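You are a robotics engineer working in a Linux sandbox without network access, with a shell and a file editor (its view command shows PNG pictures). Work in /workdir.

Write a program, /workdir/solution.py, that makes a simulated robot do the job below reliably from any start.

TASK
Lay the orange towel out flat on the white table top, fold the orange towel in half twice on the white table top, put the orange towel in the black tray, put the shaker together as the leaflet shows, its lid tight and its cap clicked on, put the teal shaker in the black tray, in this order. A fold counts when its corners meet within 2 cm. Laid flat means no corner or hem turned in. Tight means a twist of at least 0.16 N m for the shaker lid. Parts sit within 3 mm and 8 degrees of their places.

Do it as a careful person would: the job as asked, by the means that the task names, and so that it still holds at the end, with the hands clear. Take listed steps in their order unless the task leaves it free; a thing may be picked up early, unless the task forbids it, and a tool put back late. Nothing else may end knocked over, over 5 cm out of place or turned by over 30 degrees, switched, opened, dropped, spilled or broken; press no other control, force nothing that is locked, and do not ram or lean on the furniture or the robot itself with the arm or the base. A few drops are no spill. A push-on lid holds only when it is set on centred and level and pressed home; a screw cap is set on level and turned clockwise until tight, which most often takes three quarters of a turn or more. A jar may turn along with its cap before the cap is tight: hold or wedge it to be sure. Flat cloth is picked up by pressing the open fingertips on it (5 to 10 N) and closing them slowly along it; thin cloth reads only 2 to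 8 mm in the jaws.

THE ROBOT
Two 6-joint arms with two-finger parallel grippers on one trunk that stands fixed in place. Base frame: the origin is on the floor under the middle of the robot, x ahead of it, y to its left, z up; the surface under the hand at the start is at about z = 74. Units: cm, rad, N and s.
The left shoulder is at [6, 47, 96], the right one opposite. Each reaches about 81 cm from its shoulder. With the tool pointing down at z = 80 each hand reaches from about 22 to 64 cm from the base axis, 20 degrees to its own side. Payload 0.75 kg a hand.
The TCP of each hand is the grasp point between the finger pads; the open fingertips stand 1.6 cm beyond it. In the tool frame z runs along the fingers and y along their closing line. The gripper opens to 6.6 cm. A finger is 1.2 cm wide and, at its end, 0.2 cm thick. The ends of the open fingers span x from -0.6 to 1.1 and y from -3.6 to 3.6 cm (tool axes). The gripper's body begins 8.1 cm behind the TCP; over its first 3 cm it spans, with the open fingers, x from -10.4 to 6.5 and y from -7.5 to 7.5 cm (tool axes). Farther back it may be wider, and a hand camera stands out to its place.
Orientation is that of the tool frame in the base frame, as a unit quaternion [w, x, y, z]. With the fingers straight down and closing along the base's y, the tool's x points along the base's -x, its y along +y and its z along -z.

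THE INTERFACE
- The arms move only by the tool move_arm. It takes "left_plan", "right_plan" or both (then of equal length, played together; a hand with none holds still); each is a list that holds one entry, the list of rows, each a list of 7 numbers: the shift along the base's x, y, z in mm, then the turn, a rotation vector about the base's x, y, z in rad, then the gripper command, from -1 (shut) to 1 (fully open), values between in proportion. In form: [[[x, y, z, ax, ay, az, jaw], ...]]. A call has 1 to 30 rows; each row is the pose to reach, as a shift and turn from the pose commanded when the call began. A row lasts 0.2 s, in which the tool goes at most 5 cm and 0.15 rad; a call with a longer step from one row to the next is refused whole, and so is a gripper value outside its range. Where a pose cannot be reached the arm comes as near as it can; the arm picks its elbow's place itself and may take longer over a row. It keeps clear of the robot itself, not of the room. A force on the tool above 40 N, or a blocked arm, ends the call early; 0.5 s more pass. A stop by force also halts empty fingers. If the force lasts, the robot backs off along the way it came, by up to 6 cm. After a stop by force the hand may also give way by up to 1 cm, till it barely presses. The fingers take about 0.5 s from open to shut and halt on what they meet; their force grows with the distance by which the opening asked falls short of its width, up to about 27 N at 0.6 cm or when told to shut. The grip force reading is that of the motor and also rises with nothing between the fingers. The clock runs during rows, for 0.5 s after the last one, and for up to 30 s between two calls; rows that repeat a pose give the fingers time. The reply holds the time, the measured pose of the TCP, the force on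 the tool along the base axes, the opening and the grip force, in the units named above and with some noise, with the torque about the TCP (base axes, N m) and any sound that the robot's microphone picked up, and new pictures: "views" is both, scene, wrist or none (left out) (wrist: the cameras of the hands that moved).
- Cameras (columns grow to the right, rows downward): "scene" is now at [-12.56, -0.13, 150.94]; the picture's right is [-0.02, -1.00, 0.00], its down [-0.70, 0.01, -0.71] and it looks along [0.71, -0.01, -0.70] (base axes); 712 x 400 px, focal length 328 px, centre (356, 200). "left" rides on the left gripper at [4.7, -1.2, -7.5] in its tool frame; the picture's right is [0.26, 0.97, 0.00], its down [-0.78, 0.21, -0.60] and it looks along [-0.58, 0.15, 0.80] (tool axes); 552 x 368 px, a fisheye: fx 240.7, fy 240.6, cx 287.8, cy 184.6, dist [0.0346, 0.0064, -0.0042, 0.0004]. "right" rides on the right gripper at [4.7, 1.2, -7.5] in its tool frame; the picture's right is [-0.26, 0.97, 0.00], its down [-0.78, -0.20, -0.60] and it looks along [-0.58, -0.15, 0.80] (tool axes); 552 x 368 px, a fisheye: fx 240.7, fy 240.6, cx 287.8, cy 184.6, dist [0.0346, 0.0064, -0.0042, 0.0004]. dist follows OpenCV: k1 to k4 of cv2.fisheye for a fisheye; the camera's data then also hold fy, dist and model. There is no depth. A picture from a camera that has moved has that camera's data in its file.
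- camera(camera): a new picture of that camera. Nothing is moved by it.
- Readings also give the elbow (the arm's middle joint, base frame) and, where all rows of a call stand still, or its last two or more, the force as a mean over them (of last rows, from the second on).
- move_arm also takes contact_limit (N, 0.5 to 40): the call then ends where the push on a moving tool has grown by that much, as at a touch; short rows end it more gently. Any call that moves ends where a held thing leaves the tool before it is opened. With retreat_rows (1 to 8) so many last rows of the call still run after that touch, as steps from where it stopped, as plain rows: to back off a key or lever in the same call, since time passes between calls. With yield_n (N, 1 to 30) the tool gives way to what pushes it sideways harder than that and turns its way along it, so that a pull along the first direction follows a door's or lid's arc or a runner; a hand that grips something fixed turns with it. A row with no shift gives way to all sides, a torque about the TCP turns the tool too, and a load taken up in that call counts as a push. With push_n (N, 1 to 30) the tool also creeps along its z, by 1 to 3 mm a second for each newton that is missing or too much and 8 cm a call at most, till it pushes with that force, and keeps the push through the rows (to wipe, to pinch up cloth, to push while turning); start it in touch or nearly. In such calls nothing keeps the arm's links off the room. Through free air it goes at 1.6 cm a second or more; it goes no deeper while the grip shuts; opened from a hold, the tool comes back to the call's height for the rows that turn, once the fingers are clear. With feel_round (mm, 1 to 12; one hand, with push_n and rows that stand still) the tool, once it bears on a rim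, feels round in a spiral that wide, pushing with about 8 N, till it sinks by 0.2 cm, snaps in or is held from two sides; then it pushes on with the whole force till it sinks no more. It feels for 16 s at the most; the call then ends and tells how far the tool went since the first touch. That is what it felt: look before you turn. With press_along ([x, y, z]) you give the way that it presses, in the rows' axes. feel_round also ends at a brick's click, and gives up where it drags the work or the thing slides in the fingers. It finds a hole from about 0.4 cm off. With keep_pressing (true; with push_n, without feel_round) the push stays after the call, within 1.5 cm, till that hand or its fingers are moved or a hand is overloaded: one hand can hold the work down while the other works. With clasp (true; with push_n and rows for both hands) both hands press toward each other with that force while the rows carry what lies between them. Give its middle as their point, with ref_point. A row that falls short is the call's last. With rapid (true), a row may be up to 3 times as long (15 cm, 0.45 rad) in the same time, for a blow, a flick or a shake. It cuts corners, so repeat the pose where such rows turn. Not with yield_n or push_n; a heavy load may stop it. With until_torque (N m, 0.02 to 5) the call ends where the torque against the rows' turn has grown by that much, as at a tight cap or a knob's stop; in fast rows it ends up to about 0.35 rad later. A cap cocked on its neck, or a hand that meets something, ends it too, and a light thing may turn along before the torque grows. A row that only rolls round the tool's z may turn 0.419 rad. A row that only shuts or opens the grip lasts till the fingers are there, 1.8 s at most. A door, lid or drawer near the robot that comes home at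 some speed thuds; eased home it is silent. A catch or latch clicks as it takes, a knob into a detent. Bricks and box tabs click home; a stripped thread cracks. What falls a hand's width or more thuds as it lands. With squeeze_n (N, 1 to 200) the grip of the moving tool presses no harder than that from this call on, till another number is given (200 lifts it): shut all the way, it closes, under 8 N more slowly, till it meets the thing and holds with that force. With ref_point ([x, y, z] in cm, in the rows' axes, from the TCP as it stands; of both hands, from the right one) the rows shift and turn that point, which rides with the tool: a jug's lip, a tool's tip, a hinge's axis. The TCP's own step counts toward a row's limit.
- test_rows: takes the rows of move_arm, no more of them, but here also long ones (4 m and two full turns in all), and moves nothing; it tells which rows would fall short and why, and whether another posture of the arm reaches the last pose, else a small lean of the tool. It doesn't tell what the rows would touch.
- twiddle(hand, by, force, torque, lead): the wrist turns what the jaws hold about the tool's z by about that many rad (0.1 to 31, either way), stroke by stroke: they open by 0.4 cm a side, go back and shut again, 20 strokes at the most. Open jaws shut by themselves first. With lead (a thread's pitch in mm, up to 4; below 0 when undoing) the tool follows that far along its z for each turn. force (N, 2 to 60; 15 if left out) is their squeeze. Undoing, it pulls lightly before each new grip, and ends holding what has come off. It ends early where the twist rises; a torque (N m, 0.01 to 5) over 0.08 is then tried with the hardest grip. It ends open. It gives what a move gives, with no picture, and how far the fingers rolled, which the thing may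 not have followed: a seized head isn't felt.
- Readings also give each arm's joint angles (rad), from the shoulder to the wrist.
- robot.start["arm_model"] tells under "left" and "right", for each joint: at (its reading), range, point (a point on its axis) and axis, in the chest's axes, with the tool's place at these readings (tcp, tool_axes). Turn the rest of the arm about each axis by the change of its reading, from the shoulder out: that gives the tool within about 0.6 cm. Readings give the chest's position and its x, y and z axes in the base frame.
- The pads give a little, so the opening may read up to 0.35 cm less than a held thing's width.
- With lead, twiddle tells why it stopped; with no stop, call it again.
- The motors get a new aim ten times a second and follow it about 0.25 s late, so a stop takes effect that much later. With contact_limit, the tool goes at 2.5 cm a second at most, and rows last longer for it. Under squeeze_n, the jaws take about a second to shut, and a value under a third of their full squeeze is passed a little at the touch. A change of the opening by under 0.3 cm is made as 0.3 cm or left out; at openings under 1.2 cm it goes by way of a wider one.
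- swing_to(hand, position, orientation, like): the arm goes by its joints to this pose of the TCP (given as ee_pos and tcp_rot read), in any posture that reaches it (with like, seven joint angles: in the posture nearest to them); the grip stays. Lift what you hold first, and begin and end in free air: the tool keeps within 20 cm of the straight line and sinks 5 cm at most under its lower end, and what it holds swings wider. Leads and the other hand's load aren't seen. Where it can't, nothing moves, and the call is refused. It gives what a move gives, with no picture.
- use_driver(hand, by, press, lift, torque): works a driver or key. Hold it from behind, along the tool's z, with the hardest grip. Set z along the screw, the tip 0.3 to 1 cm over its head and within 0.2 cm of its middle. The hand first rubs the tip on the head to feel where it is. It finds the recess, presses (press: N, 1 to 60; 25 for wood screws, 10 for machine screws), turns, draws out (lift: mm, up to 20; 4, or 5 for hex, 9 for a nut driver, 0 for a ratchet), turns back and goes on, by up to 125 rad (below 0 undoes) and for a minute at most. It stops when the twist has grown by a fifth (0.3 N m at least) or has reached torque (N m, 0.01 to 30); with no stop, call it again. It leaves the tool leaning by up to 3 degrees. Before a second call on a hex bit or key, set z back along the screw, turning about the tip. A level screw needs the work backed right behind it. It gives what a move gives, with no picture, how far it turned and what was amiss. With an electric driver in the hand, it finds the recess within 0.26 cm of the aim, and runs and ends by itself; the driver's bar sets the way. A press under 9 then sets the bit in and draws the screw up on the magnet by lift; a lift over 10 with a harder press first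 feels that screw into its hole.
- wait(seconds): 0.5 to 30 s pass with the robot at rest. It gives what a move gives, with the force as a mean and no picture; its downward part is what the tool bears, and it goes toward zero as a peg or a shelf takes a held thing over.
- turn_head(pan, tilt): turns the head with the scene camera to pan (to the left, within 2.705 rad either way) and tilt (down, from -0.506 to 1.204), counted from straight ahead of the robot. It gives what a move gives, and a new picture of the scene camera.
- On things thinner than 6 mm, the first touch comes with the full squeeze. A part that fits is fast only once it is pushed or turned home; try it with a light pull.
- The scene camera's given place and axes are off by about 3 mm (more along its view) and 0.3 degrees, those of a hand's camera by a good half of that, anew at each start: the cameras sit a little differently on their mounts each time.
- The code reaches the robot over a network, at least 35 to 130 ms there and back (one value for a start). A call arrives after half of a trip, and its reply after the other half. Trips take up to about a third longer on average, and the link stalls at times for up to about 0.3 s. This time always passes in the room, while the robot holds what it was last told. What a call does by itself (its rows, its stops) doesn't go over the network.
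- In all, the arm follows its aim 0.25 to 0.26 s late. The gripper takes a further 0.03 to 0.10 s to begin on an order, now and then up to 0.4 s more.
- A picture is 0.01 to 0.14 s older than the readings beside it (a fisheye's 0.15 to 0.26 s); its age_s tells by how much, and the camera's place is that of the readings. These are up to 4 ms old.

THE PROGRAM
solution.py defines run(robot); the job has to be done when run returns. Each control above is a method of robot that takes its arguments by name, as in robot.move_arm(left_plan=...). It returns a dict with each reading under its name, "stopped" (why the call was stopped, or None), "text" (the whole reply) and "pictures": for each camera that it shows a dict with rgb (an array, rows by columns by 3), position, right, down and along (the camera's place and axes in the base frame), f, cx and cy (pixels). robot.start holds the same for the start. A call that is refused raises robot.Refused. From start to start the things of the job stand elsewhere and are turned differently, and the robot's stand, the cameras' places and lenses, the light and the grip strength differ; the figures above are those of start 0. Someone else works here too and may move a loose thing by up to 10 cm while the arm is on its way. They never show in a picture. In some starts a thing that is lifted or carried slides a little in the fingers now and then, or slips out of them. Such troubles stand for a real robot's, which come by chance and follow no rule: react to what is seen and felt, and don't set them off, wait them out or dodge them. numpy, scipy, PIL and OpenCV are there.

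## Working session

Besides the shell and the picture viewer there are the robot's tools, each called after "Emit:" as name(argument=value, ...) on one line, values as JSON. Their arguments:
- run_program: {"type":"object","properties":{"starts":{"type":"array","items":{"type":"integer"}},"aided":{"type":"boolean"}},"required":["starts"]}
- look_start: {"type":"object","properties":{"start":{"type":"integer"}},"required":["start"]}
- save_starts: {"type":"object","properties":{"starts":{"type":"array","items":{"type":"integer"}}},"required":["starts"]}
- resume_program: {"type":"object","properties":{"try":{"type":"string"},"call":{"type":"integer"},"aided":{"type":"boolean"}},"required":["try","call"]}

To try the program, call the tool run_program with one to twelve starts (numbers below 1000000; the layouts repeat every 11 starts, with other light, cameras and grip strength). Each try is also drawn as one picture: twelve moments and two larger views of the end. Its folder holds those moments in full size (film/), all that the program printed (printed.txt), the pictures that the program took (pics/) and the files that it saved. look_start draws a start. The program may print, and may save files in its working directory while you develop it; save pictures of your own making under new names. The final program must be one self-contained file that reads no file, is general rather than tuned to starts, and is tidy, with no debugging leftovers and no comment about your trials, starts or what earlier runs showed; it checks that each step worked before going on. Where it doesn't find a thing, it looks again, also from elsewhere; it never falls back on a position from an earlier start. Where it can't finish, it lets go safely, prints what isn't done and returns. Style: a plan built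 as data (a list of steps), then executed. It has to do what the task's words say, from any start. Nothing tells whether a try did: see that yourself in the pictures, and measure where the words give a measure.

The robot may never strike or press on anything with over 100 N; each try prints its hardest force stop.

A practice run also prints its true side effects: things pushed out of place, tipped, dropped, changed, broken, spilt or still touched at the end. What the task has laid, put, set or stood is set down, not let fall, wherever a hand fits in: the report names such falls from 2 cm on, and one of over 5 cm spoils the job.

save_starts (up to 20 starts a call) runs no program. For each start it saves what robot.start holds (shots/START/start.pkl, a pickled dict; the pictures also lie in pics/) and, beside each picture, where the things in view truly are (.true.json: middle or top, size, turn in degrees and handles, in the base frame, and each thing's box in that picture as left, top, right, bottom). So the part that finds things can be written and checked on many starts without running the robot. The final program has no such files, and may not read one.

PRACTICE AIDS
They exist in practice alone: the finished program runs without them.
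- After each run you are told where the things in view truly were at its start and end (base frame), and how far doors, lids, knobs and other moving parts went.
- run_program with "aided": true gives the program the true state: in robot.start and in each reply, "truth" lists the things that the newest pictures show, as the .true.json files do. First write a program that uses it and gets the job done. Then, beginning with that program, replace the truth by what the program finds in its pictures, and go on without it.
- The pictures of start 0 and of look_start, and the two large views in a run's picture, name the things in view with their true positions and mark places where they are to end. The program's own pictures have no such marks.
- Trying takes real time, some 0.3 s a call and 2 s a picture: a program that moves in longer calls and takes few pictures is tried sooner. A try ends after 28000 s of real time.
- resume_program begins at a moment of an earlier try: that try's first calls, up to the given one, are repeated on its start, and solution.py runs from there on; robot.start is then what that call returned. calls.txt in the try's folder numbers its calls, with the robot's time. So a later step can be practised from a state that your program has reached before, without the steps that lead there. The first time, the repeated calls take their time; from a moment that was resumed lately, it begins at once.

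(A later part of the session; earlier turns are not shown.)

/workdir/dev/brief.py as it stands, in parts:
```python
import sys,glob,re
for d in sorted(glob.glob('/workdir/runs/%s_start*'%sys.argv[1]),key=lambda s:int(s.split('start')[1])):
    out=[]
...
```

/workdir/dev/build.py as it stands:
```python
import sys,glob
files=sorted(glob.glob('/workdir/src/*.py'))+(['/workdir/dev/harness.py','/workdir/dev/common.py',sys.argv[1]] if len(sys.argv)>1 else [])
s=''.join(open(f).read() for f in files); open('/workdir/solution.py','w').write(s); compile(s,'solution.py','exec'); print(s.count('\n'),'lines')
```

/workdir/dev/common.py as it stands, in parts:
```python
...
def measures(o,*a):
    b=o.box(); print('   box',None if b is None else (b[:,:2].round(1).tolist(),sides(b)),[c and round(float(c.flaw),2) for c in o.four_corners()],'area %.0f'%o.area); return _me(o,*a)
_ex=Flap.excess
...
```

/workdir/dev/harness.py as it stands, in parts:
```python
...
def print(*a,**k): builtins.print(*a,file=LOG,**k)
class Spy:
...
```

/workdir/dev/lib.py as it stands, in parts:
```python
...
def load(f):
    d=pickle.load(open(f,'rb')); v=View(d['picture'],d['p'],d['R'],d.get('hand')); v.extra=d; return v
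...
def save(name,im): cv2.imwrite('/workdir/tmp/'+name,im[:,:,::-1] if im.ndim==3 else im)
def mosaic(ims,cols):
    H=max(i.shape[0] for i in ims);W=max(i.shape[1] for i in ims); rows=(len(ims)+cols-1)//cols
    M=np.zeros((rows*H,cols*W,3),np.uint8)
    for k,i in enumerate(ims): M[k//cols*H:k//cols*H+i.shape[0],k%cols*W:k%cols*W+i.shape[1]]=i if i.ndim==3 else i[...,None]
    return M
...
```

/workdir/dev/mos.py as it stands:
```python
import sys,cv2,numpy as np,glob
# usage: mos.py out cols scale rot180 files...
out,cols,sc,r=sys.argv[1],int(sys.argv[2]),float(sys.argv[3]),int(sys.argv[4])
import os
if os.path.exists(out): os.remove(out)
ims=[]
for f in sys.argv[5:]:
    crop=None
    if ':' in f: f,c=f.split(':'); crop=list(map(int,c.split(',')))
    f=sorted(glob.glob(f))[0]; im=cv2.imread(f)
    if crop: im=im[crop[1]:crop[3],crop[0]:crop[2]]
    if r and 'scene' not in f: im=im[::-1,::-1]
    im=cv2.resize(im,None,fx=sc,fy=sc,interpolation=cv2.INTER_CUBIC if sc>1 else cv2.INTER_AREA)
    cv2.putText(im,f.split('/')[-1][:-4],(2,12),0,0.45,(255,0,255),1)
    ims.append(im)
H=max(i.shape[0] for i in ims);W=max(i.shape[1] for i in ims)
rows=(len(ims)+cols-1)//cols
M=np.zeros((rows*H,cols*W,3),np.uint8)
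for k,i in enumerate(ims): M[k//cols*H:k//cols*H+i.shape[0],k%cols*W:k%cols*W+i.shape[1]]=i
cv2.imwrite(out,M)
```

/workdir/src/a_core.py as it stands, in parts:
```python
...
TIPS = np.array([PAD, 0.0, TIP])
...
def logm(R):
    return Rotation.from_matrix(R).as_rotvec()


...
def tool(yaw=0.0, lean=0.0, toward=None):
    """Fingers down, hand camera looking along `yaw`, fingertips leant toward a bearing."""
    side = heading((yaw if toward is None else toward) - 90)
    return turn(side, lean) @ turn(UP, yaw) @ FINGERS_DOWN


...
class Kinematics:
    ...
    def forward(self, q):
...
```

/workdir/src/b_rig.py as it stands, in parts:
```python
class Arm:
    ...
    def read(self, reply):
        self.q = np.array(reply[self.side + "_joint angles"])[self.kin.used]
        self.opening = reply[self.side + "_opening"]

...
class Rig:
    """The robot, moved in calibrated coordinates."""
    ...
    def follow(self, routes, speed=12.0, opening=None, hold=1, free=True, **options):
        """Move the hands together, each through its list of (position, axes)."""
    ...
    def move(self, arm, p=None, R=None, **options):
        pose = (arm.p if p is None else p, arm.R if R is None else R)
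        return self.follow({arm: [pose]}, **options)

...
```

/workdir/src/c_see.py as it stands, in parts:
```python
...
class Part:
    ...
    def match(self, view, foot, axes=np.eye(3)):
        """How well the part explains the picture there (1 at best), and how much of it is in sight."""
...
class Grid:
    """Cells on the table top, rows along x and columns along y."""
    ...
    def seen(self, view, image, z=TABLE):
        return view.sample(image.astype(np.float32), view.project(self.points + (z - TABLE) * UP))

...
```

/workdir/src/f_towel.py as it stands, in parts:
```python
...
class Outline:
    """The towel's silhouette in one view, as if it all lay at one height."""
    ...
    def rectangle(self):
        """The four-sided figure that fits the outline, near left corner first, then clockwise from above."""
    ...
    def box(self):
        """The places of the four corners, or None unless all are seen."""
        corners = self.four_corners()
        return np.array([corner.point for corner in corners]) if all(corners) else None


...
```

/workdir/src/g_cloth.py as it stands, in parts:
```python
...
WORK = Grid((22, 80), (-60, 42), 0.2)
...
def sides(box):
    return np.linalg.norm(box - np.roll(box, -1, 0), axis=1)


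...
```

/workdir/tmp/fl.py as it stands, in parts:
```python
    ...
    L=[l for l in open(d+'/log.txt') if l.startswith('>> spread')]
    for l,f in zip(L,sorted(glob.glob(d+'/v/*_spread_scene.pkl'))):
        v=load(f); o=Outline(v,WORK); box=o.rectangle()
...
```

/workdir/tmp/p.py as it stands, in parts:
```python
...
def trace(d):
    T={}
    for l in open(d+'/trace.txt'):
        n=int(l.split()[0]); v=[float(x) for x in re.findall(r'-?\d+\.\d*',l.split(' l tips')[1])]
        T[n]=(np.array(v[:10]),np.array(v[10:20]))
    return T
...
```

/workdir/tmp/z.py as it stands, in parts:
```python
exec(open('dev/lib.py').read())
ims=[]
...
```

```bash
cd /workdir && for s in 17 19 16 11; do echo == $s; awk '/CHECK spread True/{p=1} p{print} /CHECK fold_len/{if(p)exit}' runs/046_start$s/log.txt | grep -v "STOPPED\|move_arm:\|checkpoint\|pinch_up ->" | cut -c1-135 | tail -17; done; ls runs/046_start17/v | sed -n 20,50p | grep png | tr '\n' ' '
```

```text
== 17
CHECK spread True c203 t425 open 0.97
done: lay the towel out flat
>> pinch_up c215 [[31.0, 19.2, 74.3], [30.5, -25.5, 74.4], [55.1, -25.4, 75.5], [56.3, 17.2, 76.6]] 0.93 78.2 open 0.31 0.28 sides [44.
     K [30.52 19.46] reach 11.30 excess 0.48
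     K [ 30.47 -24.97] reach 11.30 excess -0.15
     K [30.52 19.16] reach 11.30 excess -0.21
     K [ 30.66 -24.89] reach 11.30 excess -1.56
>> before_let_go c224 [[30.6, 19.0, 74.3], [30.5, -25.5, 74.4], [36.4, -23.9, 75.4], [33.9, 19.2, 75.3]] 0.49 76.9 open 0.31 0.26 sides
>> let_go c227 [[30.7, 18.9, 74.3], [30.5, -25.5, 74.4], [28.1, -23.8, 74.3], [31.0, 19.5, 76.3]] 0.52 76.3 open 3.49 3.48 sides [44.4 
   box None [1.07, 0.44, 0.48, None] area 654
>> fold_lengthwise c232 [[30.7, 18.9, 74.3], [30.5, -25.5, 74.4], [28.1, -23.8, 74.3], [31.0, 19.5, 76.3]] 0.52 76.3 open 3.49 3.48 sid
CHECK fold_lengthwise False c232 t472 gaps [0.67 2.94]
== 19
>> pinch_up c408 [[60.2, 21.8, 74.3], [55.6, -21.4, 78.1], [30.1, -21.1, 74.3], [30.9, 23.6, 74.5]] 0.98 78.1 open 0.0 0.26 sides [43.4
trouble: a hem of the towel was missed
>> before_let_go c409 [[60.2, 21.8, 74.3], [55.6, -21.4, 78.1], [30.1, -21.1, 74.3], [30.9, 23.6, 74.5]] 0.98 78.1 open 0.0 0.26 sides 
>> let_go c412 [[60.2, 21.8, 74.3], [58.9, -22.3, 74.5], [30.1, -21.1, 74.3], [30.9, 23.6, 74.5]] 0.99 75.0 open 0.0 4.46 sides [44.12 
   box ([[30.9, 23.3], [59.5, 21.6], [58.6, -22.1], [29.8, -21.2]], array([28.63, 43.67, 28.81, 44.53])) [0.41, 0.55, 0.54, 0.31] area 
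>> spread c417 [[60.2, 21.8, 74.3], [58.9, -22.3, 74.5], [30.1, -21.1, 74.3], [30.9, 23.6, 74.5]] 0.99 75.0 open 0.0 4.46 sides [44.12 
CHECK spread True c417 t880 open 0.99
>> pinch_up c429 [[58.0, 21.0, 76.6], [57.1, -20.9, 76.2], [32.3, -22.0, 74.3], [31.8, 22.6, 74.6]] 0.94 77.6 open 0.2 0.36 sides [41.9
     K [31.72 22.18] reach 11.30 excess 2.57
     K [ 31.97 -21.82] reach 11.30 excess -0.05
     K [31.72 22.16] reach 11.30 excess 0.01
     K [ 31.89 -21.84] reach 11.30 excess -1.14
>> before_let_go c438 [[34.4, 22.7, 75.9], [36.5, -20.0, 75.4], [31.2, -21.7, 74.3], [31.7, 22.6, 74.6]] 0.5 77.8 open 0.2 0.35 sides [
>> let_go c441 [[33.2, 22.9, 75.0], [26.8, -19.5, 74.7], [29.3, -21.4, 74.3], [32.1, 22.2, 74.6]] 0.51 76.0 open 3.47 3.51 sides [42.88
   box None [None, 0.54, 0.56, 0.82] area 655
>> fold_lengthwise c446 [[33.2, 22.9, 75.0], [26.8, -19.5, 74.7], [29.3, -21.4, 74.3], [32.1, 22.2, 74.6]] 0.51 76.0 open 3.47 3.51 sid
CHECK fold_lengthwise False c446 t928 gaps [1.3  3.14]
== 16
CHECK spread True c211 t447 open 0.99
done: lay the towel out flat
>> pinch_up c223 [[31.6, 19.8, 74.3], [29.4, -24.9, 74.3], [54.8, -25.5, 76.5], [57.3, 17.1, 76.6]] 0.94 78.0 open 0.4 0.4 sides [44.75
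     K [30.91 20.11] reach 11.30 excess 2.18
     K [ 29.35 -25.  ] reach 11.30 excess 0.59
     K [30.62 20.1 ] reach 11.30 excess -0.60
     K [ 29.34 -24.81] reach 11.30 excess 0.12
>> before_let_go c232 [[29.4, 19.9, 74.3], [29.5, -24.5, 74.3], [32.4, -23.4, 75.4], [34.9, 19.9, 75.2]] 0.47 76.7 open 0.4 0.4 sides [
>> let_go c235 [[27.6, 19.7, 74.3], [30.0, -24.2, 74.3], [29.7, -23.1, 74.8], [24.8, 18.8, 75.0]] 0.51 76.2 open 3.46 3.46 sides [43.97
   box ([[24.3, 18.9], [39.4, 21.4], [44.1, -23.4], [29.3, -24.1]], array([15.33, 45.05, 14.89, 43.32])) [0.53, 0.43, 0.46, 0.48] area 
>> fold_lengthwise c240 [[27.6, 19.7, 74.3], [30.0, -24.2, 74.3], [29.7, -23.1, 74.8], [24.8, 18.8, 75.0]] 0.51 76.2 open 3.46 3.46 sid
CHECK fold_lengthwise False c240 t495 gaps [1.14 2.94]
== 11
CHECK spread True c233 t506 open 1.0
done: lay the towel out flat
>> pinch_up c245 [[31.7, 19.8, 74.3], [33.2, -24.4, 74.7], [58.7, -23.6, 76.8], [57.0, 19.4, 76.2]] 0.94 78.5 open 0.41 0.36 sides [44.
     K [31.12 19.77] reach 11.30 excess 2.61
     K [ 32.77 -24.57] reach 11.30 excess 0.74
     K [30.9  19.81] reach 11.30 excess -0.11
     K [ 33.28 -24.7 ] reach 11.30 excess -0.30
>> before_let_go c254 [[30.2, 19.0, 74.4], [33.2, -24.3, 74.7], [37.0, -23.2, 75.1], [34.0, 20.3, 75.3]] 0.5 77.4 open 0.35 0.34 sides 
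>> let_go c257 [[30.3, 19.3, 74.3], [33.0, -24.3, 74.6], [31.7, -22.5, 74.5], [31.4, 20.3, 76.3]] 0.52 76.3 open 3.49 3.49 sides [43.68
   box None [None, 0.2, 0.37, None] area 658
>> fold_lengthwise c262 [[30.3, 19.3, 74.3], [33.0, -24.3, 74.6], [31.7, -22.5, 74.5], [31.4, 20.3, 76.3]] 0.52 76.3 open 3.49 3.49 sid
CHECK fold_lengthwise False c262 t554 gaps [1.49 2.22]
010_left_c117.png 011_make_room_scene.png 012_scene_c121.png 013_right_c123.png 014_pinch_up_scene.png 015_scene_c133.png 016_scene_c136.png 017_trail_scene.png 018_left_c139.png 019_pinch_up_scene.png 020_stretch_scene.png 021_scene_c162.png 022_before_let_go_scene.png 023_let_go_scene.png 024_scene_c173.png 025_lay_tips_scene.png 
```

```bash
cd /workdir && ls runs/046_start16/v/*.png | sed -n 30,46p | xargs -n1 basename | tr '\n' ' '; ls runs/046_start17/v/*.png | sed -n 28,46p | xargs -n1 basename | tr '\n' ' '
```

```text
030_stretch_scene.png 031_before_let_go_scene.png 032_let_go_scene.png 033_scene_c210.png 034_spread_scene.png 035_scene_c212.png 036_left_c215.png 037_right_c216.png 038_pinch_up_scene.png 039_scene_c224.png 040_left_c226.png 041_right_c227.png 042_left_c229.png 043_right_c230.png 044_before_let_go_scene.png 045_let_go_scene.png 046_scene_c239.png 028_stretch_scene.png 029_before_let_go_scene.png 030_let_go_scene.png 031_scene_c202.png 032_spread_scene.png 033_scene_c204.png 034_left_c207.png 035_right_c208.png 036_pinch_up_scene.png 037_scene_c216.png 038_left_c218.png 039_right_c219.png 040_left_c221.png 041_right_c222.png 042_before_let_go_scene.png 043_let_go_scene.png 044_scene_c231.png 045_fold_lengthwise_scene.png 046_scene_c233.png 
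```

```bash
cd /workdir && A=runs/046_start16/v; B=runs/046_start17/v; python3 dev/mos.py tmp/m.png 3 1.0 0 $A/036_left_c215.png $A/040_left_c226.png $A/042_left_c229.png $B/035_right_c208.png $B/039_right_c219.png $B/041_right_c222.png; python3 dev/mos.py tmp/m2.png 3 2.3 0 $A/038_pinch_up_scene.png:240,170,470,310 $A/044_before_let_go_scene.png:240,170,470,310 $A/045_let_go_scene.png:240,170,470,310 $B/036_pinch_up_scene.png:240,170,470,310 $B/042_before_let_go_scene.png:240,170,470,310 $B/044_scene_c231.png:240,170,470,310
```

```text
(no output)
```

View /workdir/tmp/m.png

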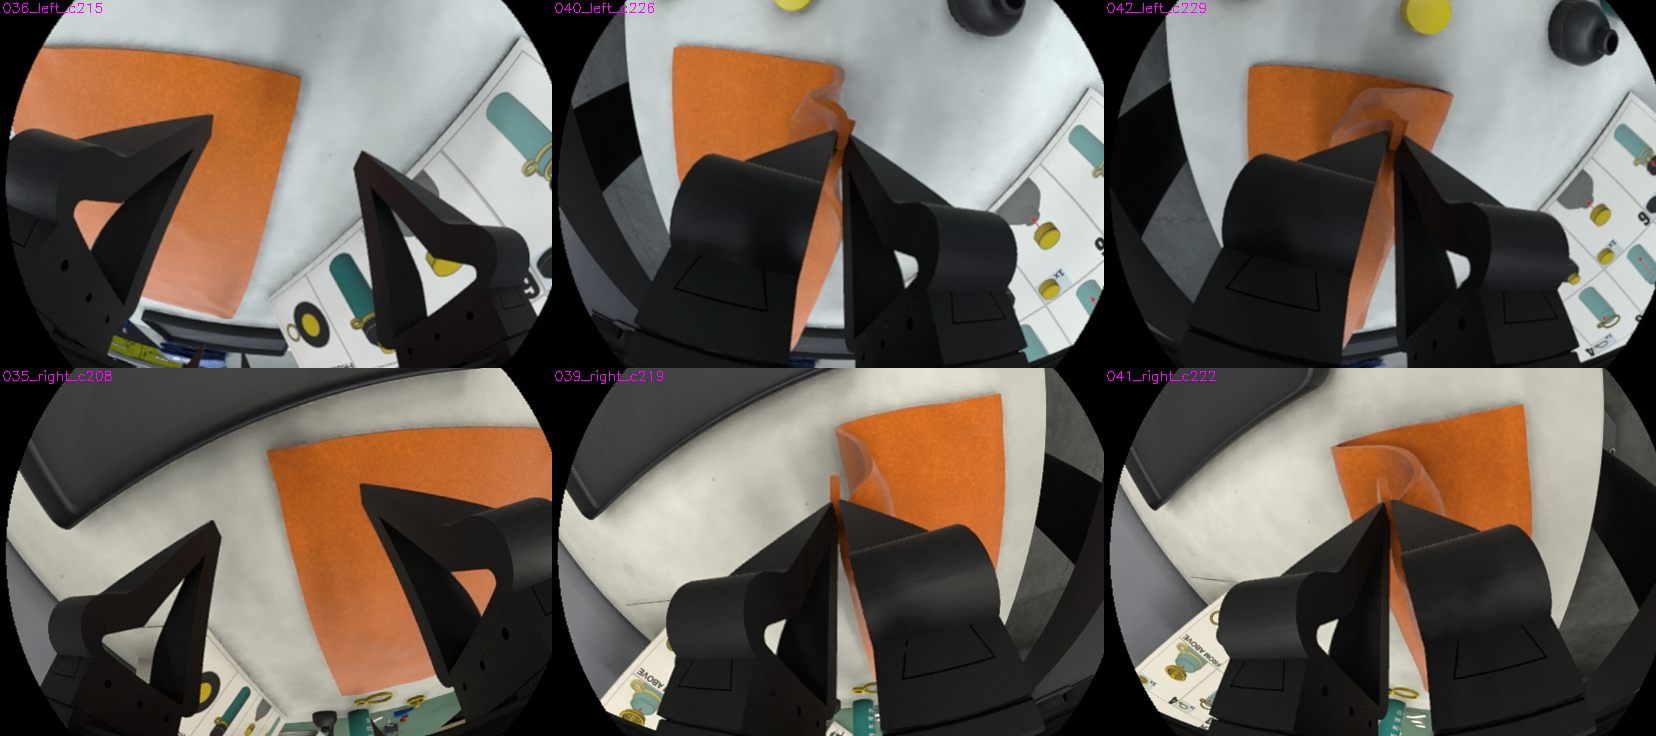

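View /workdir/tmp/m2.png

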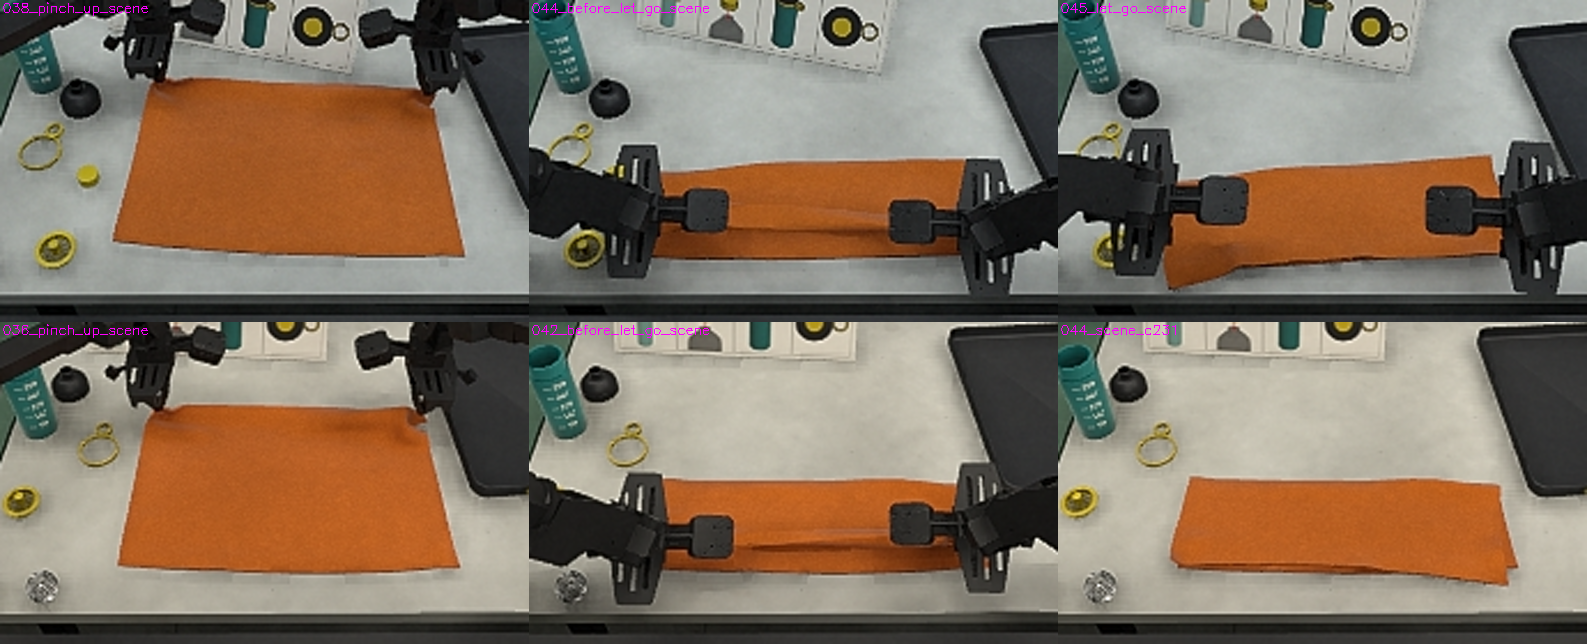

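```bash
cd /workdir && cat > tmp/sp.py <<'E'
exec(open('dev/lib.py').read())
import re,sys
run=sys.argv[1]; ims=[]
for d in sorted(glob.glob('runs/%s_start*'%run)):
    L=open(d+'/log.txt').read().split('\n'); fs=sorted(glob.glob(d+'/v/*_spread_scene.pkl')); k=0; how=''
    for i,l in enumerate(L):
        if l.startswith('lay_tips'): how='D'
        if l.startswith('trouble'): how='T'
        if l.startswith('CHECK spread'):
            c=np.array(eval(re.search(r'(\[\[.*?\]\])',L[i-1])[1])); v=load(fs[k]); k+=1
            o=Outline(v,WORK); r=o.rectangle(); s=sides(r) if r is not None else np.zeros(4)
            tag='%s %s %s %s'%(d[-2:],how or 'H',l.split()[2][0],l.split()[-1]); 
            print(tag,'zmax %.1f'%c[:,2].max(),'rect',s.round(1),'area %.0f'%o.area,'box',None if o.box() is None else sides(o.box()).round(1))
            g=Grid((22,68),(-34,30),0.25); im=np.ascontiguousarray(g.seen(v,v.rgb).astype(np.uint8)[::-1,::-1])
            for p in c: cv2.circle(im,(int((30-p[1])*4),int((68-p[0])*4)),2,(0,0,255),-1)
            cv2.putText(im,tag,(2,12),0,0.45,(0,255,0),1); ims.append(im); how=''
save('m.png',mosaic(ims,7))
E
python3 tmp/sp.py 046
```

```text
11 D F 0.96 zmax 75.9 rect [28.9 43.9 28.9 42.3] area 1256 box [27.8 44.3 28.1 42.8]
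11 H T 1.0 zmax 74.7 rect [29.1 44.2 29.4 43.6] area 1297 box [28.5 44.4 29.  43.9]
12 D F 0.91 zmax 74.3 rect [27.8 44.2 29.7 39.5] area 1190 box None
12 D F 0.97 zmax 76.4 rect [28.  44.4 29.9 42.5] area 1269 box [27.5 44.6 29.4 42.1]
12 H F 1.0 zmax 75.4 rect [29.  44.7 29.6 44.4] area 1241 box None
12 D F 0.98 zmax 75.5 rect [29.  44.4 28.8 42.4] area 1265 box [29.4 44.5 27.9 42.8]
12 H T 0.98 zmax 75.1 rect [29.2 44.2 29.1 43.8] area 1295 box [29.5 44.  29.1 43.1]
12 T T 0.99 zmax 75.2 rect [29.2 43.7 29.1 44.4] area 1299 box [29.3 43.9 28.8 44.4]
13 D F 0.51 zmax 74.7 rect [30.  53.5  4.1 45.8] area 647 box None
13 D F 0.98 zmax 76.0 rect [29.3 44.1 28.1 41.9] area 1244 box [28.5 44.3 27.7 42.5]
13 H T 0.99 zmax 75.2 rect [28.6 44.  29.6 44.1] area 1292 box [28.  44.  28.9 43.6]
13 T T 0.98 zmax 75.0 rect [28.4 43.4 29.1 44.2] area 1271 box [28.3 43.  29.  44.3]
16 D T 0.99 zmax 74.8 rect [29.2 44.5 29.3 43.8] area 1305 box [28.7 44.7 29.1 43.9]
17 D T 0.97 zmax 74.3 rect [28.7 44.4 28.6 42.7] area 1262 box [29.  44.4 28.7 43.1]
18 D F 0.97 zmax 74.3 rect [28.1 44.3 28.9 42.6] area 1247 box [28.5 44.2 28.9 41.9]
18 T F 1.0 zmax 74.5 rect [28.7 44.2 29.4 43.9] area 1253 box None
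18 D F 0.49 zmax 74.5 rect [ 1.5 48.7 28.1 41.9] area 620 box None
18 D F 0.87 zmax 76.1 rect [26.8 43.8 26.5 40.7] area 1124 box [25.2 44.5 26.  41.8]
19 D F 0.52 zmax 74.6 rect [28.9 53.2 20.3 28.8] area 651 box None
19 D F 0.56 zmax 74.8 rect [30.  44.2 21.1 39. ] area 732 box None
19 D F 0.94 zmax 76.4 rect [28.3 44.  29.2 40.9] area 1221 box [26.7 44.4 28.5 42.4]
19 H T 1.0 zmax 74.5 rect [28.5 44.2 29.3 43.9] area 1286 box [28.5 44.3 29.3 44. ]
19 T T 0.99 zmax 74.5 rect [29.  44.1 28.4 44.3] area 1284 box [28.6 43.8 28.8 44.5]
20 D F 0.95 zmax 75.0 rect [28.1 43.8 29.  41.8] area 1231 box [27.2 44.3 28.5 42.4]
20 T F 1.0 zmax 76.1 rect [28.9 44.1 29.3 43.7] area 1289 box [27.9 43.9 29.2 43.3]
20 H T 1.0 zmax 75.0 rect [28.9 44.  29.5 43.8] area 1294 box [28.4 43.9 29.7 44. ]
21 D F 0.96 zmax 75.3 rect [28.3 44.1 29.4 41.8] area 1247 box [27.6 44.3 28.6 42.1]
21 H T 1.0 zmax 75.3 rect [29.2 44.5 29.5 43.4] area 1303 box [28.4 44.5 28.5 43.4]
21 T F 0.98 zmax 75.1 rect [28.8 43.6 29.2 44.1] area 1282 box [28.  42.9 28.9 43.9]
21 H F 0.98 zmax 74.8 rect [29.1 44.4 28.9 43.3] area 1283 box [29.6 44.1 29.1 42.4]
21 H F 0.92 zmax 75.6 rect [27.1 44.6 27.  43.5] area 1203 box [26.4 44.9 26.6 44. ]
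21 D F 0.92 zmax 74.6 rect [26.7 44.3 27.3 43.4] area 1196 box [26.3 44.9 26.8 44.1]
21 H T 0.99 zmax 75.1 rect [28.6 44.4 29.7 43.5] area 1294 box [28.6 44.2 28.8 43.4]
21 T T 0.98 zmax 75.0 rect [29.  43.4 28.8 44.4] area 1280 box [28.7 43.2 28.5 44.6]
```

View /workdir/tmp/m.png

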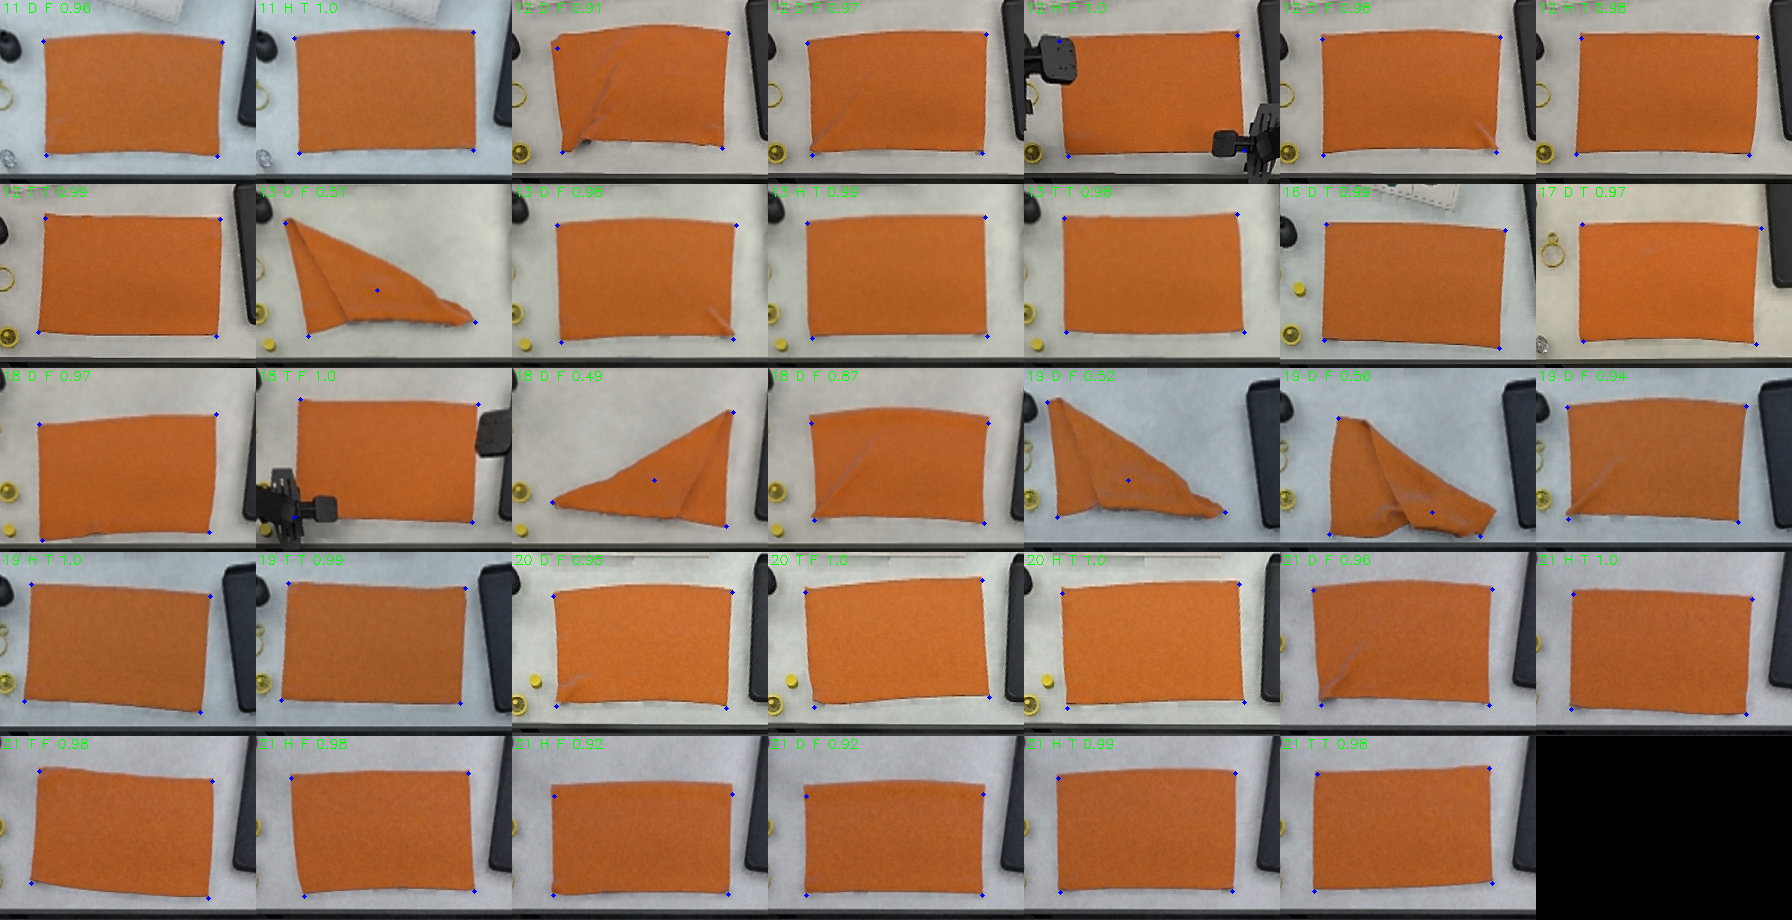

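```bash
cd /workdir && grep -h "STOPPED" runs/046_start*/log.txt | sed 's/.*STOPPED: //; s/[0-9.-]\+/N/g' | cut -c1-110 | sort | uniq -c | sort -rn; grep -n "STOPPED" runs/046_start12/log.txt runs/046_start18/log.txt | grep -v "left the" | cut -c1-220; for s in 12 16 20 11 13 17 19 21; do echo == $s; awk '/CHECK fold_len/{p=1} p{print} /CHECK stow_towel/{if(p)exit}' runs/046_start$s/log.txt | grep "^>> pinch_up\|CHECK\|trouble" | sed 's/sides.*//' | cut -c1-150 | head -9; done
```

```text
      6 stopped in row N (right hand): the held thing left the tool; the commanded pose is now the measured one
      6 stopped in row N (left hand): the held thing left the tool; the commanded pose is now the measured one
      1 stopped in row N (right hand): the force on the tool passed its limit at N N (the readings are from after the 
== 12
CHECK fold_lengthwise False c488 t1033 gaps [0.94 3.35]
>> pinch_up c497 [[32.2, 19.7, 74.8], [28.1, -22.6, 74.6], [31.0, -23.7, 74.5], [31.4, 19.2, 74.5]] 0.51 76.0 open 3.54 0.0 
trouble: the end of the towel was missed
CHECK fold_lengthwise False c501 t1053 gaps [0.94 3.1 ]
>> pinch_up c510 [[32.2, 19.7, 74.8], [28.7, -22.5, 74.6], [31.6, -23.3, 74.4], [31.4, 19.2, 74.5]] 0.5 76.0 open 3.54 0.0 
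trouble: the end of the towel was missed
CHECK fold_lengthwise False c514 t1072 gaps [0.94 3.01]
>> pinch_up c523 [[32.2, 19.8, 74.8], [32.6, -21.2, 80.8], [33.5, -20.6, 78.8], [31.4, 19.2, 74.5]] 0.47 80.8 open 3.54 0.67 
CHECK fold_crosswise False c542 t1118 gaps [1.   2.66 3.04 3.6  3.62 4.44]
== 16
CHECK fold_lengthwise False c240 t495 gaps [1.14 2.94]
>> pinch_up c249 [[27.8, 19.3, 74.3], [32.1, -23.8, 78.4], [31.3, -22.8, 78.9], [24.9, 18.6, 75.1]] 0.48 79.1 open 3.46 0.49 
CHECK fold_crosswise True c270 t544 gaps [0.36 0.82 1.17 2.75 2.86 3.01]
>> pinch_up c280 [[28.3, -0.4, 74.3], [26.5, -2.2, 80.4], [25.5, -1.9, 79.2], [26.3, -1.9, 77.8]] 0.25 80.8 open 3.46 0.66 
trouble: the end of the towel was missed
CHECK fold_crosswise True c288 t571 gaps [0.76 0.8  0.86 2.42 3.11 3.16]
>> pinch_up c298 [[28.1, 0.9, 74.3], [26.3, -0.2, 80.2], [25.9, 0.4, 79.3], [26.6, 0.0, 77.7]] 0.25 80.5 open 3.46 0.66 
trouble: the end of the towel was missed
CHECK fold_crosswise True c306 t598 gaps [0.63 0.81 0.92 2.   2.75 2.9 ]
== 20
CHECK fold_lengthwise True c319 t636 gaps [1.22 1.8 ]
>> pinch_up c328 [[29.6, 18.4, 74.5], [34.2, -25.3, 77.2], [32.1, -24.1, 77.8], [30.8, 18.6, 75.3]] 0.49 78.7 open 3.48 0.52 
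CHECK fold_crosswise False c343 t681 gaps [1.22 1.4  1.91 2.16 2.51 2.86]
>> pinch_up c353 [[30.2, 0.1, 74.6], [31.5, -1.8, 77.5], [29.9, -1.9, 76.2], [31.1, -1.0, 78.2]] 0.26 78.9 open 3.48 0.59 
trouble: the end of the towel was missed
CHECK fold_crosswise False c361 t707 gaps [1.28 1.36 1.8  1.92 2.3  3.  ]
>> pinch_up c371 [[30.0, 1.9, 74.6], [31.9, -0.3, 79.4], [30.1, -0.5, 77.7], [31.5, 0.6, 78.9]] 0.26 79.5 open 3.48 0.59 
trouble: the end of the towel was missed
CHECK fold_crosswise False c379 t734 gaps [1.48 1.66 1.7  1.8  2.   3.04]
== 11
CHECK fold_lengthwise False c262 t554 gaps [1.49 2.22]
trouble: the towel's corners are not to be made out
CHECK fold_lengthwise False c265 t554 gaps [1.49 2.22]
trouble: the towel's corners are not to be made out
CHECK fold_lengthwise False c268 t554 gaps [1.49 2.22]
trouble: the towel's corners are not to be made out
CHECK fold_lengthwise False c271 t554 gaps [1.49 2.22]
trouble: the towel's corners are not to be made out
CHECK fold_lengthwise False c274 t554 gaps [1.49 2.22]
== 13
CHECK fold_lengthwise False c374 t768 gaps [6.82 7.7 ]
>> pinch_up c383 [[38.8, 18.1, 75.7], [41.0, -23.0, 79.6], [35.0, -25.3, 76.4], [32.0, 17.6, 74.3]] 0.47 79.6 open 3.47 0.77 
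CHECK fold_crosswise True c404 t815 gaps [1.53 1.75 5.32 6.11 6.8  7.45]
>> pinch_up c414 [[41.7, -5.2, 79.5], [41.8, -5.1, 78.7], [35.1, -4.8, 81.2], [34.8, -2.0, 74.3]] 0.24 82.0 open 3.47 1.17 
CHECK stow_towel True c429 t866 gaps [ 1.3   6.51  7.16 15.96 16.64 20.42]
== 17
CHECK fold_lengthwise False c232 t472 gaps [0.67 2.94]
trouble: the towel's corners are not to be made out
CHECK fold_lengthwise False c235 t472 gaps [0.67 2.94]
trouble: the towel's corners are not to be made out
CHECK fold_lengthwise False c238 t472 gaps [0.67 2.94]
trouble: the towel's corners are not to be made out
CHECK fold_lengthwise False c241 t472 gaps [0.67 2.94]
trouble: the towel's corners are not to be made out
CHECK fold_lengthwise False c244 t472 gaps [0.67 2.94]
== 19
CHECK fold_lengthwise False c446 t928 gaps [1.3  3.14]
trouble: the towel's corners are not to be made out
CHECK fold_lengthwise False c449 t928 gaps [1.3  3.14]
trouble: the towel's corners are not to be made out
CHECK fold_lengthwise False c452 t928 gaps [1.3  3.14]
trouble: the towel's corners are not to be made out
CHECK fold_lengthwise False c455 t928 gaps [1.3  3.14]
trouble: the towel's corners are not to be made out
CHECK fold_lengthwise False c458 t928 gaps [1.3  3.14]
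== 21
CHECK fold_lengthwise False c515 t1061 gaps [0.85 1.2 ]
trouble: the towel's corners are not to be made out
CHECK fold_lengthwise False c518 t1061 gaps [0.85 1.2 ]
trouble: the towel's corners are not to be made out
CHECK fold_lengthwise False c521 t1061 gaps [0.85 1.2 ]
trouble: the towel's corners are not to be made out
CHECK fold_lengthwise False c524 t1061 gaps [0.85 1.2 ]
trouble: the towel's corners are not to be made out
CHECK fold_lengthwise False c527 t1061 gaps [0.85 1.2 ]
```

```bash
cd /workdir && grep -n "CHECK spread\|trouble" runs/046_start18/log.txt | head -4; grep -n "CHECK spread" runs/046_start12/log.txt | head -3; awk '$1>=250 && $1<=262' runs/046_start18/trace.txt | sed 's/F \[[^]]*\]//g' | cut -c1-190; ls runs/046_start18/v/*spread_scene.png
```

```text
30:CHECK spread False c206 t430 open 0.97
34:trouble: a hem of the towel was missed
49:CHECK spread False c257 t520 open 1.0
58:trouble: the towel slipped from the fingers
31:CHECK spread False c201 t446 open 0.91
52:CHECK spread False c284 t647 open 0.97
64:CHECK spread False c316 t703 open 1.0
250 move_arm t514.3 l tips [30.21 19.15 74.96] z [ 0.43  0.01 -0.9 ] o 0.66  r tips [ 29.91 -25.39  75.14] z [ 0.42 -0.   -0.91] o 0.66 
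251 move_arm t515.3 l tips [30.53 19.25 75.13] z [ 0.43  0.01 -0.9 ] o 4.41  r tips [ 29.04 -25.9   75.18] z [ 0.41 -0.02 -0.91] o 4.49 
253 move_arm t516.2 l tips [30.53 19.25 75.13] z [ 0.43  0.01 -0.9 ] o 4.41  r tips [ 28.99 -25.85  75.18] z [ 0.41 -0.02 -0.91] o 4.49 
254 move_arm t519.1 l tips [30.53 19.25 75.13] z [ 0.43  0.01 -0.9 ] o 4.41  r tips [ 28.7  -26.09  95.54] z [ 0.41 -0.02 -0.91] o 4.49 
255 move_arm t520.0 l tips [30.42 19.29 75.1 ] z [ 0.43  0.01 -0.9 ] o 4.37  r tips [ 28.49 -26.26  96.04] z [ 0.41 -0.01 -0.91] o 4.49 
258 move_arm t521.1 l tips [30.43 19.26 75.16] z [ 0.43  0.01 -0.9 ] o 4.41  r tips [ 28.48 -26.38  96.07] z [ 0.41 -0.02 -0.91] o 4.49 
259 move_arm t521.9 l tips [30.43 19.26 75.16] z [ 0.43  0.01 -0.9 ] o 4.41  r tips [ 28.17 -27.1   95.53] z [ 0.4  -0.03 -0.92] o 4.49 
261 move_arm t522.9 l tips [30.43 19.26 75.16] z [ 0.43  0.01 -0.9 ] o 4.41  r tips [ 28.11 -27.16  95.5 ] z [ 0.4  -0.03 -0.92] o 4.49 
262 move_arm t527.5 l tips [58.07 18.78 79.07] z [-0.03 -0.17 -0.99] o 6.59  r tips [ 28.08 -27.29  95.45] z [ 0.4  -0.04 -0.92] o 4.49 
runs/046_start18/v/032_spread_scene.png
runs/046_start18/v/047_spread_scene.png
runs/046_start18/v/075_spread_scene.png
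runs/046_start18/v/096_spread_scene.png
```

```bash
cd /workdir && sed -n 44,50p runs/046_start18/log.txt | cut -c1-420; sed -n 248,262p runs/046_start18/calls.txt | cut -c1-260; grep -h "\[[0-9]*\] " runs/046_start*/log.txt | sed 's/^ *\[[0-9]*\] //; s/[0-9.-]\+/N/g' | cut -c1-150 | sort | uniq -c | sort -rn | head -20
```

```text
>> let_go c252 [[30.6, 20.3, 74.3], [29.3, -24.0, 74.5], [59.0, -25.6, 74.4], [60.1, 19.0, 74.3]] 1.0 74.8 open 4.41 4.49 sides [44.32 29.74 44.61 29.53] diag [53.98 52.89]
   [253] move_arm: left hand out of reach, approached as far as the arm can: row 1 (row 1: the arm would meet the robot's body; short by 0.8 cm and 0.0 rad)
   [255] move_arm: left hand out of reach, approached as far as the arm can: row 1 (row 1: the arm would meet the robot's body; short by 0.8 cm and 0.017 rad)
   box None [None, 0.77, None, 0.53] area 1253
>> spread c257 [[30.6, 20.3, 74.3], [29.3, -24.0, 74.5], [59.0, -25.6, 74.4], [60.1, 19.0, 74.3]] 1.0 74.8 open 4.37 4.49 sides [44.32 29.74 44.61 29.53] diag [53.98 52.89]
CHECK spread False c257 t520 open 1.0
   [258] move_arm: left hand out of reach, approached as far as the arm can: row 1 (row 1: the arm would meet the robot's body; short by 0.8 cm and 0.017 rad)
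248 512.9 s move_arm
249 513.0 s camera
250 514.3 s move_arm
251 515.3 s move_arm
252 515.4 s camera
253 516.2 s move_arm
254 519.1 s move_arm
255 520.0 s move_arm
256 520.1 s camera
257 520.3 s camera
258 521.1 s move_arm
259 521.9 s move_arm
260 521.9 s camera
261 522.9 s move_arm
262 527.5 s move_arm
     13 move_arm: left hand out of reach, approached as far as the arm can: row N (row N: the arm would meet the robot's body; short by N cm and N rad)
      7 move_arm: right hand out of reach, approached as far as the arm can: row N (row N: the arm would meet the robot's body; short by N cm and N rad)
      6 move_arm STOPPED: stopped in row N (right hand): the held thing left the tool; the commanded pose is now the measured one
      6 move_arm STOPPED: stopped in row N (left hand): the held thing left the tool; the commanded pose is now the measured one
      3 move_arm: left hand out of reach, approached as far as the arm can: row N (row N: the arm would meet the robot's body; short by N cm and N rad) | righ
      1 move_arm: right hand out of reach, approached as far as the arm can: row N (row N: the arm can't take that pose from this posture; short by N cm and N
      1 move_arm: left hand out of reach, approached as far as the arm can: row N (row N: the arm can't take that pose from this posture; short by N cm and N 
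      1 move_arm: heard: thud
      1 move_arm: heard: snap
      1 move_arm STOPPED: stopped in row N (right hand): the force on the tool passed its limit at N N (the readings are from after the stop); the commanded p
```

```bash
cd /workdir && cat > tmp/oor.py <<'E'
import re,glob,sys
sys.path.insert(0,'tmp'); from p import trace
for d in sorted(glob.glob('runs/%s_start*'%sys.argv[1])):
    T=trace(d); last=-9
    for l in open(d+'/log.txt'):
        m=re.match(r' *\[(\d+)\] move_arm: (\w+) hand out of reach.*?(row \d+) \((.*?)\)',l)
        if m:
            n=int(m[1]); a=0 if m[2]=='left' else 1
            if n-last>3 and n in T: print(d[-2:],n,m[2],m[4][:95],'tips',T[n][a][:3],'axis',T[n][a][3:6].round(2).tolist(),'o',T[n][a][6])
            last=n
E
python3 tmp/oor.py 046; grep -l thud runs/046_start*/log.txt
```

```text
12 310 left row 3: the arm would meet the robot's body; short by 0.7 cm and 0.0 rad tips [29.5 20.5 75.7] axis [0.42, 0.04, -0.91] o 4.51
12 426 left row 3: the arm would meet the robot's body; short by 0.7 cm and 0.0 rad tips [29.5 20.8 76. ] axis [0.43, 0.03, -0.9] o 4.48
14 133 left row 20: the arm would meet the robot's body; short by 0.9 cm and 0.0 rad tips [27.3 37.2 77. ] axis [0.39, -0.06, -0.92] o 2.88
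15 154 left row 1: the arm can't take that pose from this posture; short by 0.0 cm and 0.052 rad tips [59.1 30.6 88.9] axis [0.03, -0.01, -1.0] o 5.0
18 250 left row 1: the arm would meet the robot's body; short by 0.7 cm and 0.017 rad tips [30.2 19.1 75. ] axis [0.43, 0.01, -0.9] o 0.66
19 277 right row 1: the arm can't take that pose from this posture; short by 0.0 cm and 0.052 rad tips [ 30.6 -21.2  75.2] axis [0.03, 0.02, -1.0] o 0.73
19 390 left row 4: the arm would meet the robot's body; short by 0.7 cm and 0.0 rad tips [29.4 23.5 76.4] axis [0.42, 0.03, -0.91] o 4.47
20 253 right row 4: the arm would meet the robot's body; short by 0.4 cm and 0.0 rad tips [ 29.5 -25.3  76.5] axis [0.42, -0.02, -0.91] o 4.51
20 284 right row 4: the arm would meet the robot's body; short by 0.4 cm and 0.0 rad tips [ 29.5 -25.2  76.6] axis [0.42, -0.02, -0.91] o 4.48
21 263 left row 4: the arm would meet the robot's body; short by 0.9 cm and 0.0 rad tips [29.9 20.  76.2] axis [0.42, 0.02, -0.91] o 4.53
21 317 left row 1: the arm would meet the robot's body; short by 0.4 cm and 0.0 rad tips [30.1 21.1 75.5] axis [0.43, 0.02, -0.9] o 4.53
21 348 left row 3: the arm would meet the robot's body; short by 0.6 cm and 0.0 rad tips [30.  20.9 76.1] axis [0.42, 0.03, -0.91] o 4.48
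21 459 left row 3: the arm would meet the robot's body; short by 0.4 cm and 0.0 rad tips [29.9 19.8 76.3] axis [0.42, 0.01, -0.91] o 4.53
runs/046_start13/log.txt
```

```bash
cd /workdir && cat > dev/x11.py <<'E'
import re
def main(robot):
    rig=Rig(Spy(robot)); arm=rig.left
    rig.follow({a: [((25, 55 * a.sign, 104), tool())] for a in rig.arms}, speed=18)
    for yaw in (-90,0):
        rig.move(arm,(40,15,100),tool(yaw,20,0))
        p0,R0,_=arm.kin.forward(arm.aim)
        for lean in (0,15,25,35,45,55):
            out=[]
            for z in (75.2,77,79,82,86):
                R=tool(yaw,lean,0); xs=np.arange(42,20,-0.75)[:30]
                rows=[[float(v) for v in np.r_[10*(np.array([x,15,z])-R@TIPS-p0),logm(R@R0.T),1]] for x in xs]
                r=robot.test_rows(left_plan=[rows]); t=r['text']
                m=re.search(r"row (\d+)[^\n]*?(body|take|reach)",t)
                out.append('%s'%(('%.1f %s'%(xs[int(m[1])-1],m[2])) if m else None))
                if lean==25 and z==77: builtins.print(t[:300])
            builtins.print(yaw,lean,out)
E
python3 dev/build.py dev/x11.py
```

```text
2491 lines
```

Emit:
run_program(starts=[0], aided=true)

```text
start 0: the program ran to its end; ended at 17 s after 63 calls; force stops 0; side effects: none; picture: runs/047_start0/film.png
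truly, at the start (base frame, cm): orange towel middle [62.5, 12.7, 76.5], its own corners [[65.9, 21.6, 74.3], [59.9, 7.1, 74.3], [56.5, -2.1, 74.3], [67.2, 23.5, 74.3]], 24% lying open; white table top top [59.5, -9.0, 74.0], turned -90.0 degrees; black tray top [52.1, -42.5, 74.4], turned -99.0 degrees; teal shaker middle [49.6, 15.8, 81.5], turned -106.0 degrees; whisk ball middle [41.0, 9.6, 75.8], turned -88.0 degrees; yellow strainer middle [34.0, 34.8, 75.1], turned -79.0 degrees; carry ring middle [44.3, 30.1, 74.4], turned 16.0 degrees; shaker lid middle [54.9, 27.5, 76.3], turned 87.0 degrees; spout cap middle [35.7, 11.7, 74.8], turned 89.0 degrees; blue tap lever middle [42.7, 44.7, 74.8], turned -90.0 degrees; white tap lever middle [51.7, 44.7, 74.8], turned -90.0 degrees; orange seal cup middle [41.5, 51.8, 74.6], turned -90.0 degrees; coil spring middle [46.5, 51.7, 74.7], turned -90.0 degrees; screw bonnet middle [52.5, 50.8, 74.8], turned 90.0 degrees
truly, at the end (base frame, cm): orange towel middle [62.5, 12.7, 76.5], its own corners [[65.9, 21.6, 74.3], [59.9, 7.1, 74.3], [56.5, -2.1, 74.3], [67.2, 23.5, 74.3]], 24% lying open; white table top top [59.5, -9.0, 74.0], turned -90.0 degrees; black tray top [52.1, -42.5, 74.4], turned -99.0 degrees; teal shaker middle [49.6, 15.8, 81.5], turned -106.0 degrees; whisk ball middle [41.0, 9.6, 75.8], turned -88.0 degrees; yellow strainer middle [34.0, 34.8, 75.1], turned -79.0 degrees; carry ring middle [44.3, 30.1, 74.4], turned 16.0 degrees; shaker lid middle [54.9, 27.5, 76.3], turned 87.0 degrees; spout cap middle [35.7, 11.7, 74.8], turned 89.0 degrees; folded blue t-shirt middle [44.5, -72.7, 79.2], turned -90.0 degrees; folded blue t-shirt middle [44.5, -73.2, 77.1], turned -89.0 degrees; folded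 blue t-shirt middle [44.5, -72.7, 75.0], turned -91.0 degrees; blue tap lever middle [42.7, 44.7, 74.8], turned -90.0 degrees; white tap lever middle [51.7, 44.7, 74.8], turned -90.0 degrees; black tray middle [52.1, -42.5, 75.4], turned -99.0 degrees; shaker leaflet middle [77.0, 3.1, 87.3], turned -108.0 degrees
-90 0 ['23.2 body', '23.2 body', '22.5 body', '21.0 body', 'None']
-90 15 ['27.0 body', '26.2 body', '24.0 body', '22.5 body', 'None']
left hand would fall short: row 19, 20, 21, 22, 23, 24, 25, 26, 27, 28, 29, 30 (row 19: the arm would meet the robot's body; short by 0.6 cm and 0.0 rad; no clear posture reaches the last pose from here)
-90 25 ['28.5 body', '28.5 body', '25.5 body', '24.0 body', 'None']
-90 35 ['30.0 body', '30.0 body', '29.2 body', '25.5 body', 'None']
-90 45 ['31.5 body', '30.8 body', '30.8 body', '29.2 body', 'None']
-90 55 ['34.5 body', '33.0 body', '30.8 body', '30.8 body', '21.8 body']
0 0 ['None', 'None', 'None', 'None', 'None']
0 15 ['25.5 body', '21.0 body', '20.2 body', 'None', 'None']
left hand would fall short: row 21, 22, 23, 24, 25, 26, 27, 28, 29, 30 (row 21: the arm would meet the robot's body; short by 0.6 cm and 0.0 rad; no clear posture reaches the last pose from here)
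0 25 ['27.0 body', '27.0 body', '21.8 body', 'None', 'None']
0 35 ['27.8 body', '27.8 body', '27.8 body', 'None', 'None']
0 45 ['30.8 body', '28.5 body', '28.5 body', '20.2 body', 'None']
0 55 ['34.5 body', '33.0 body', '28.5 body', '28.5 body', 'None']
```

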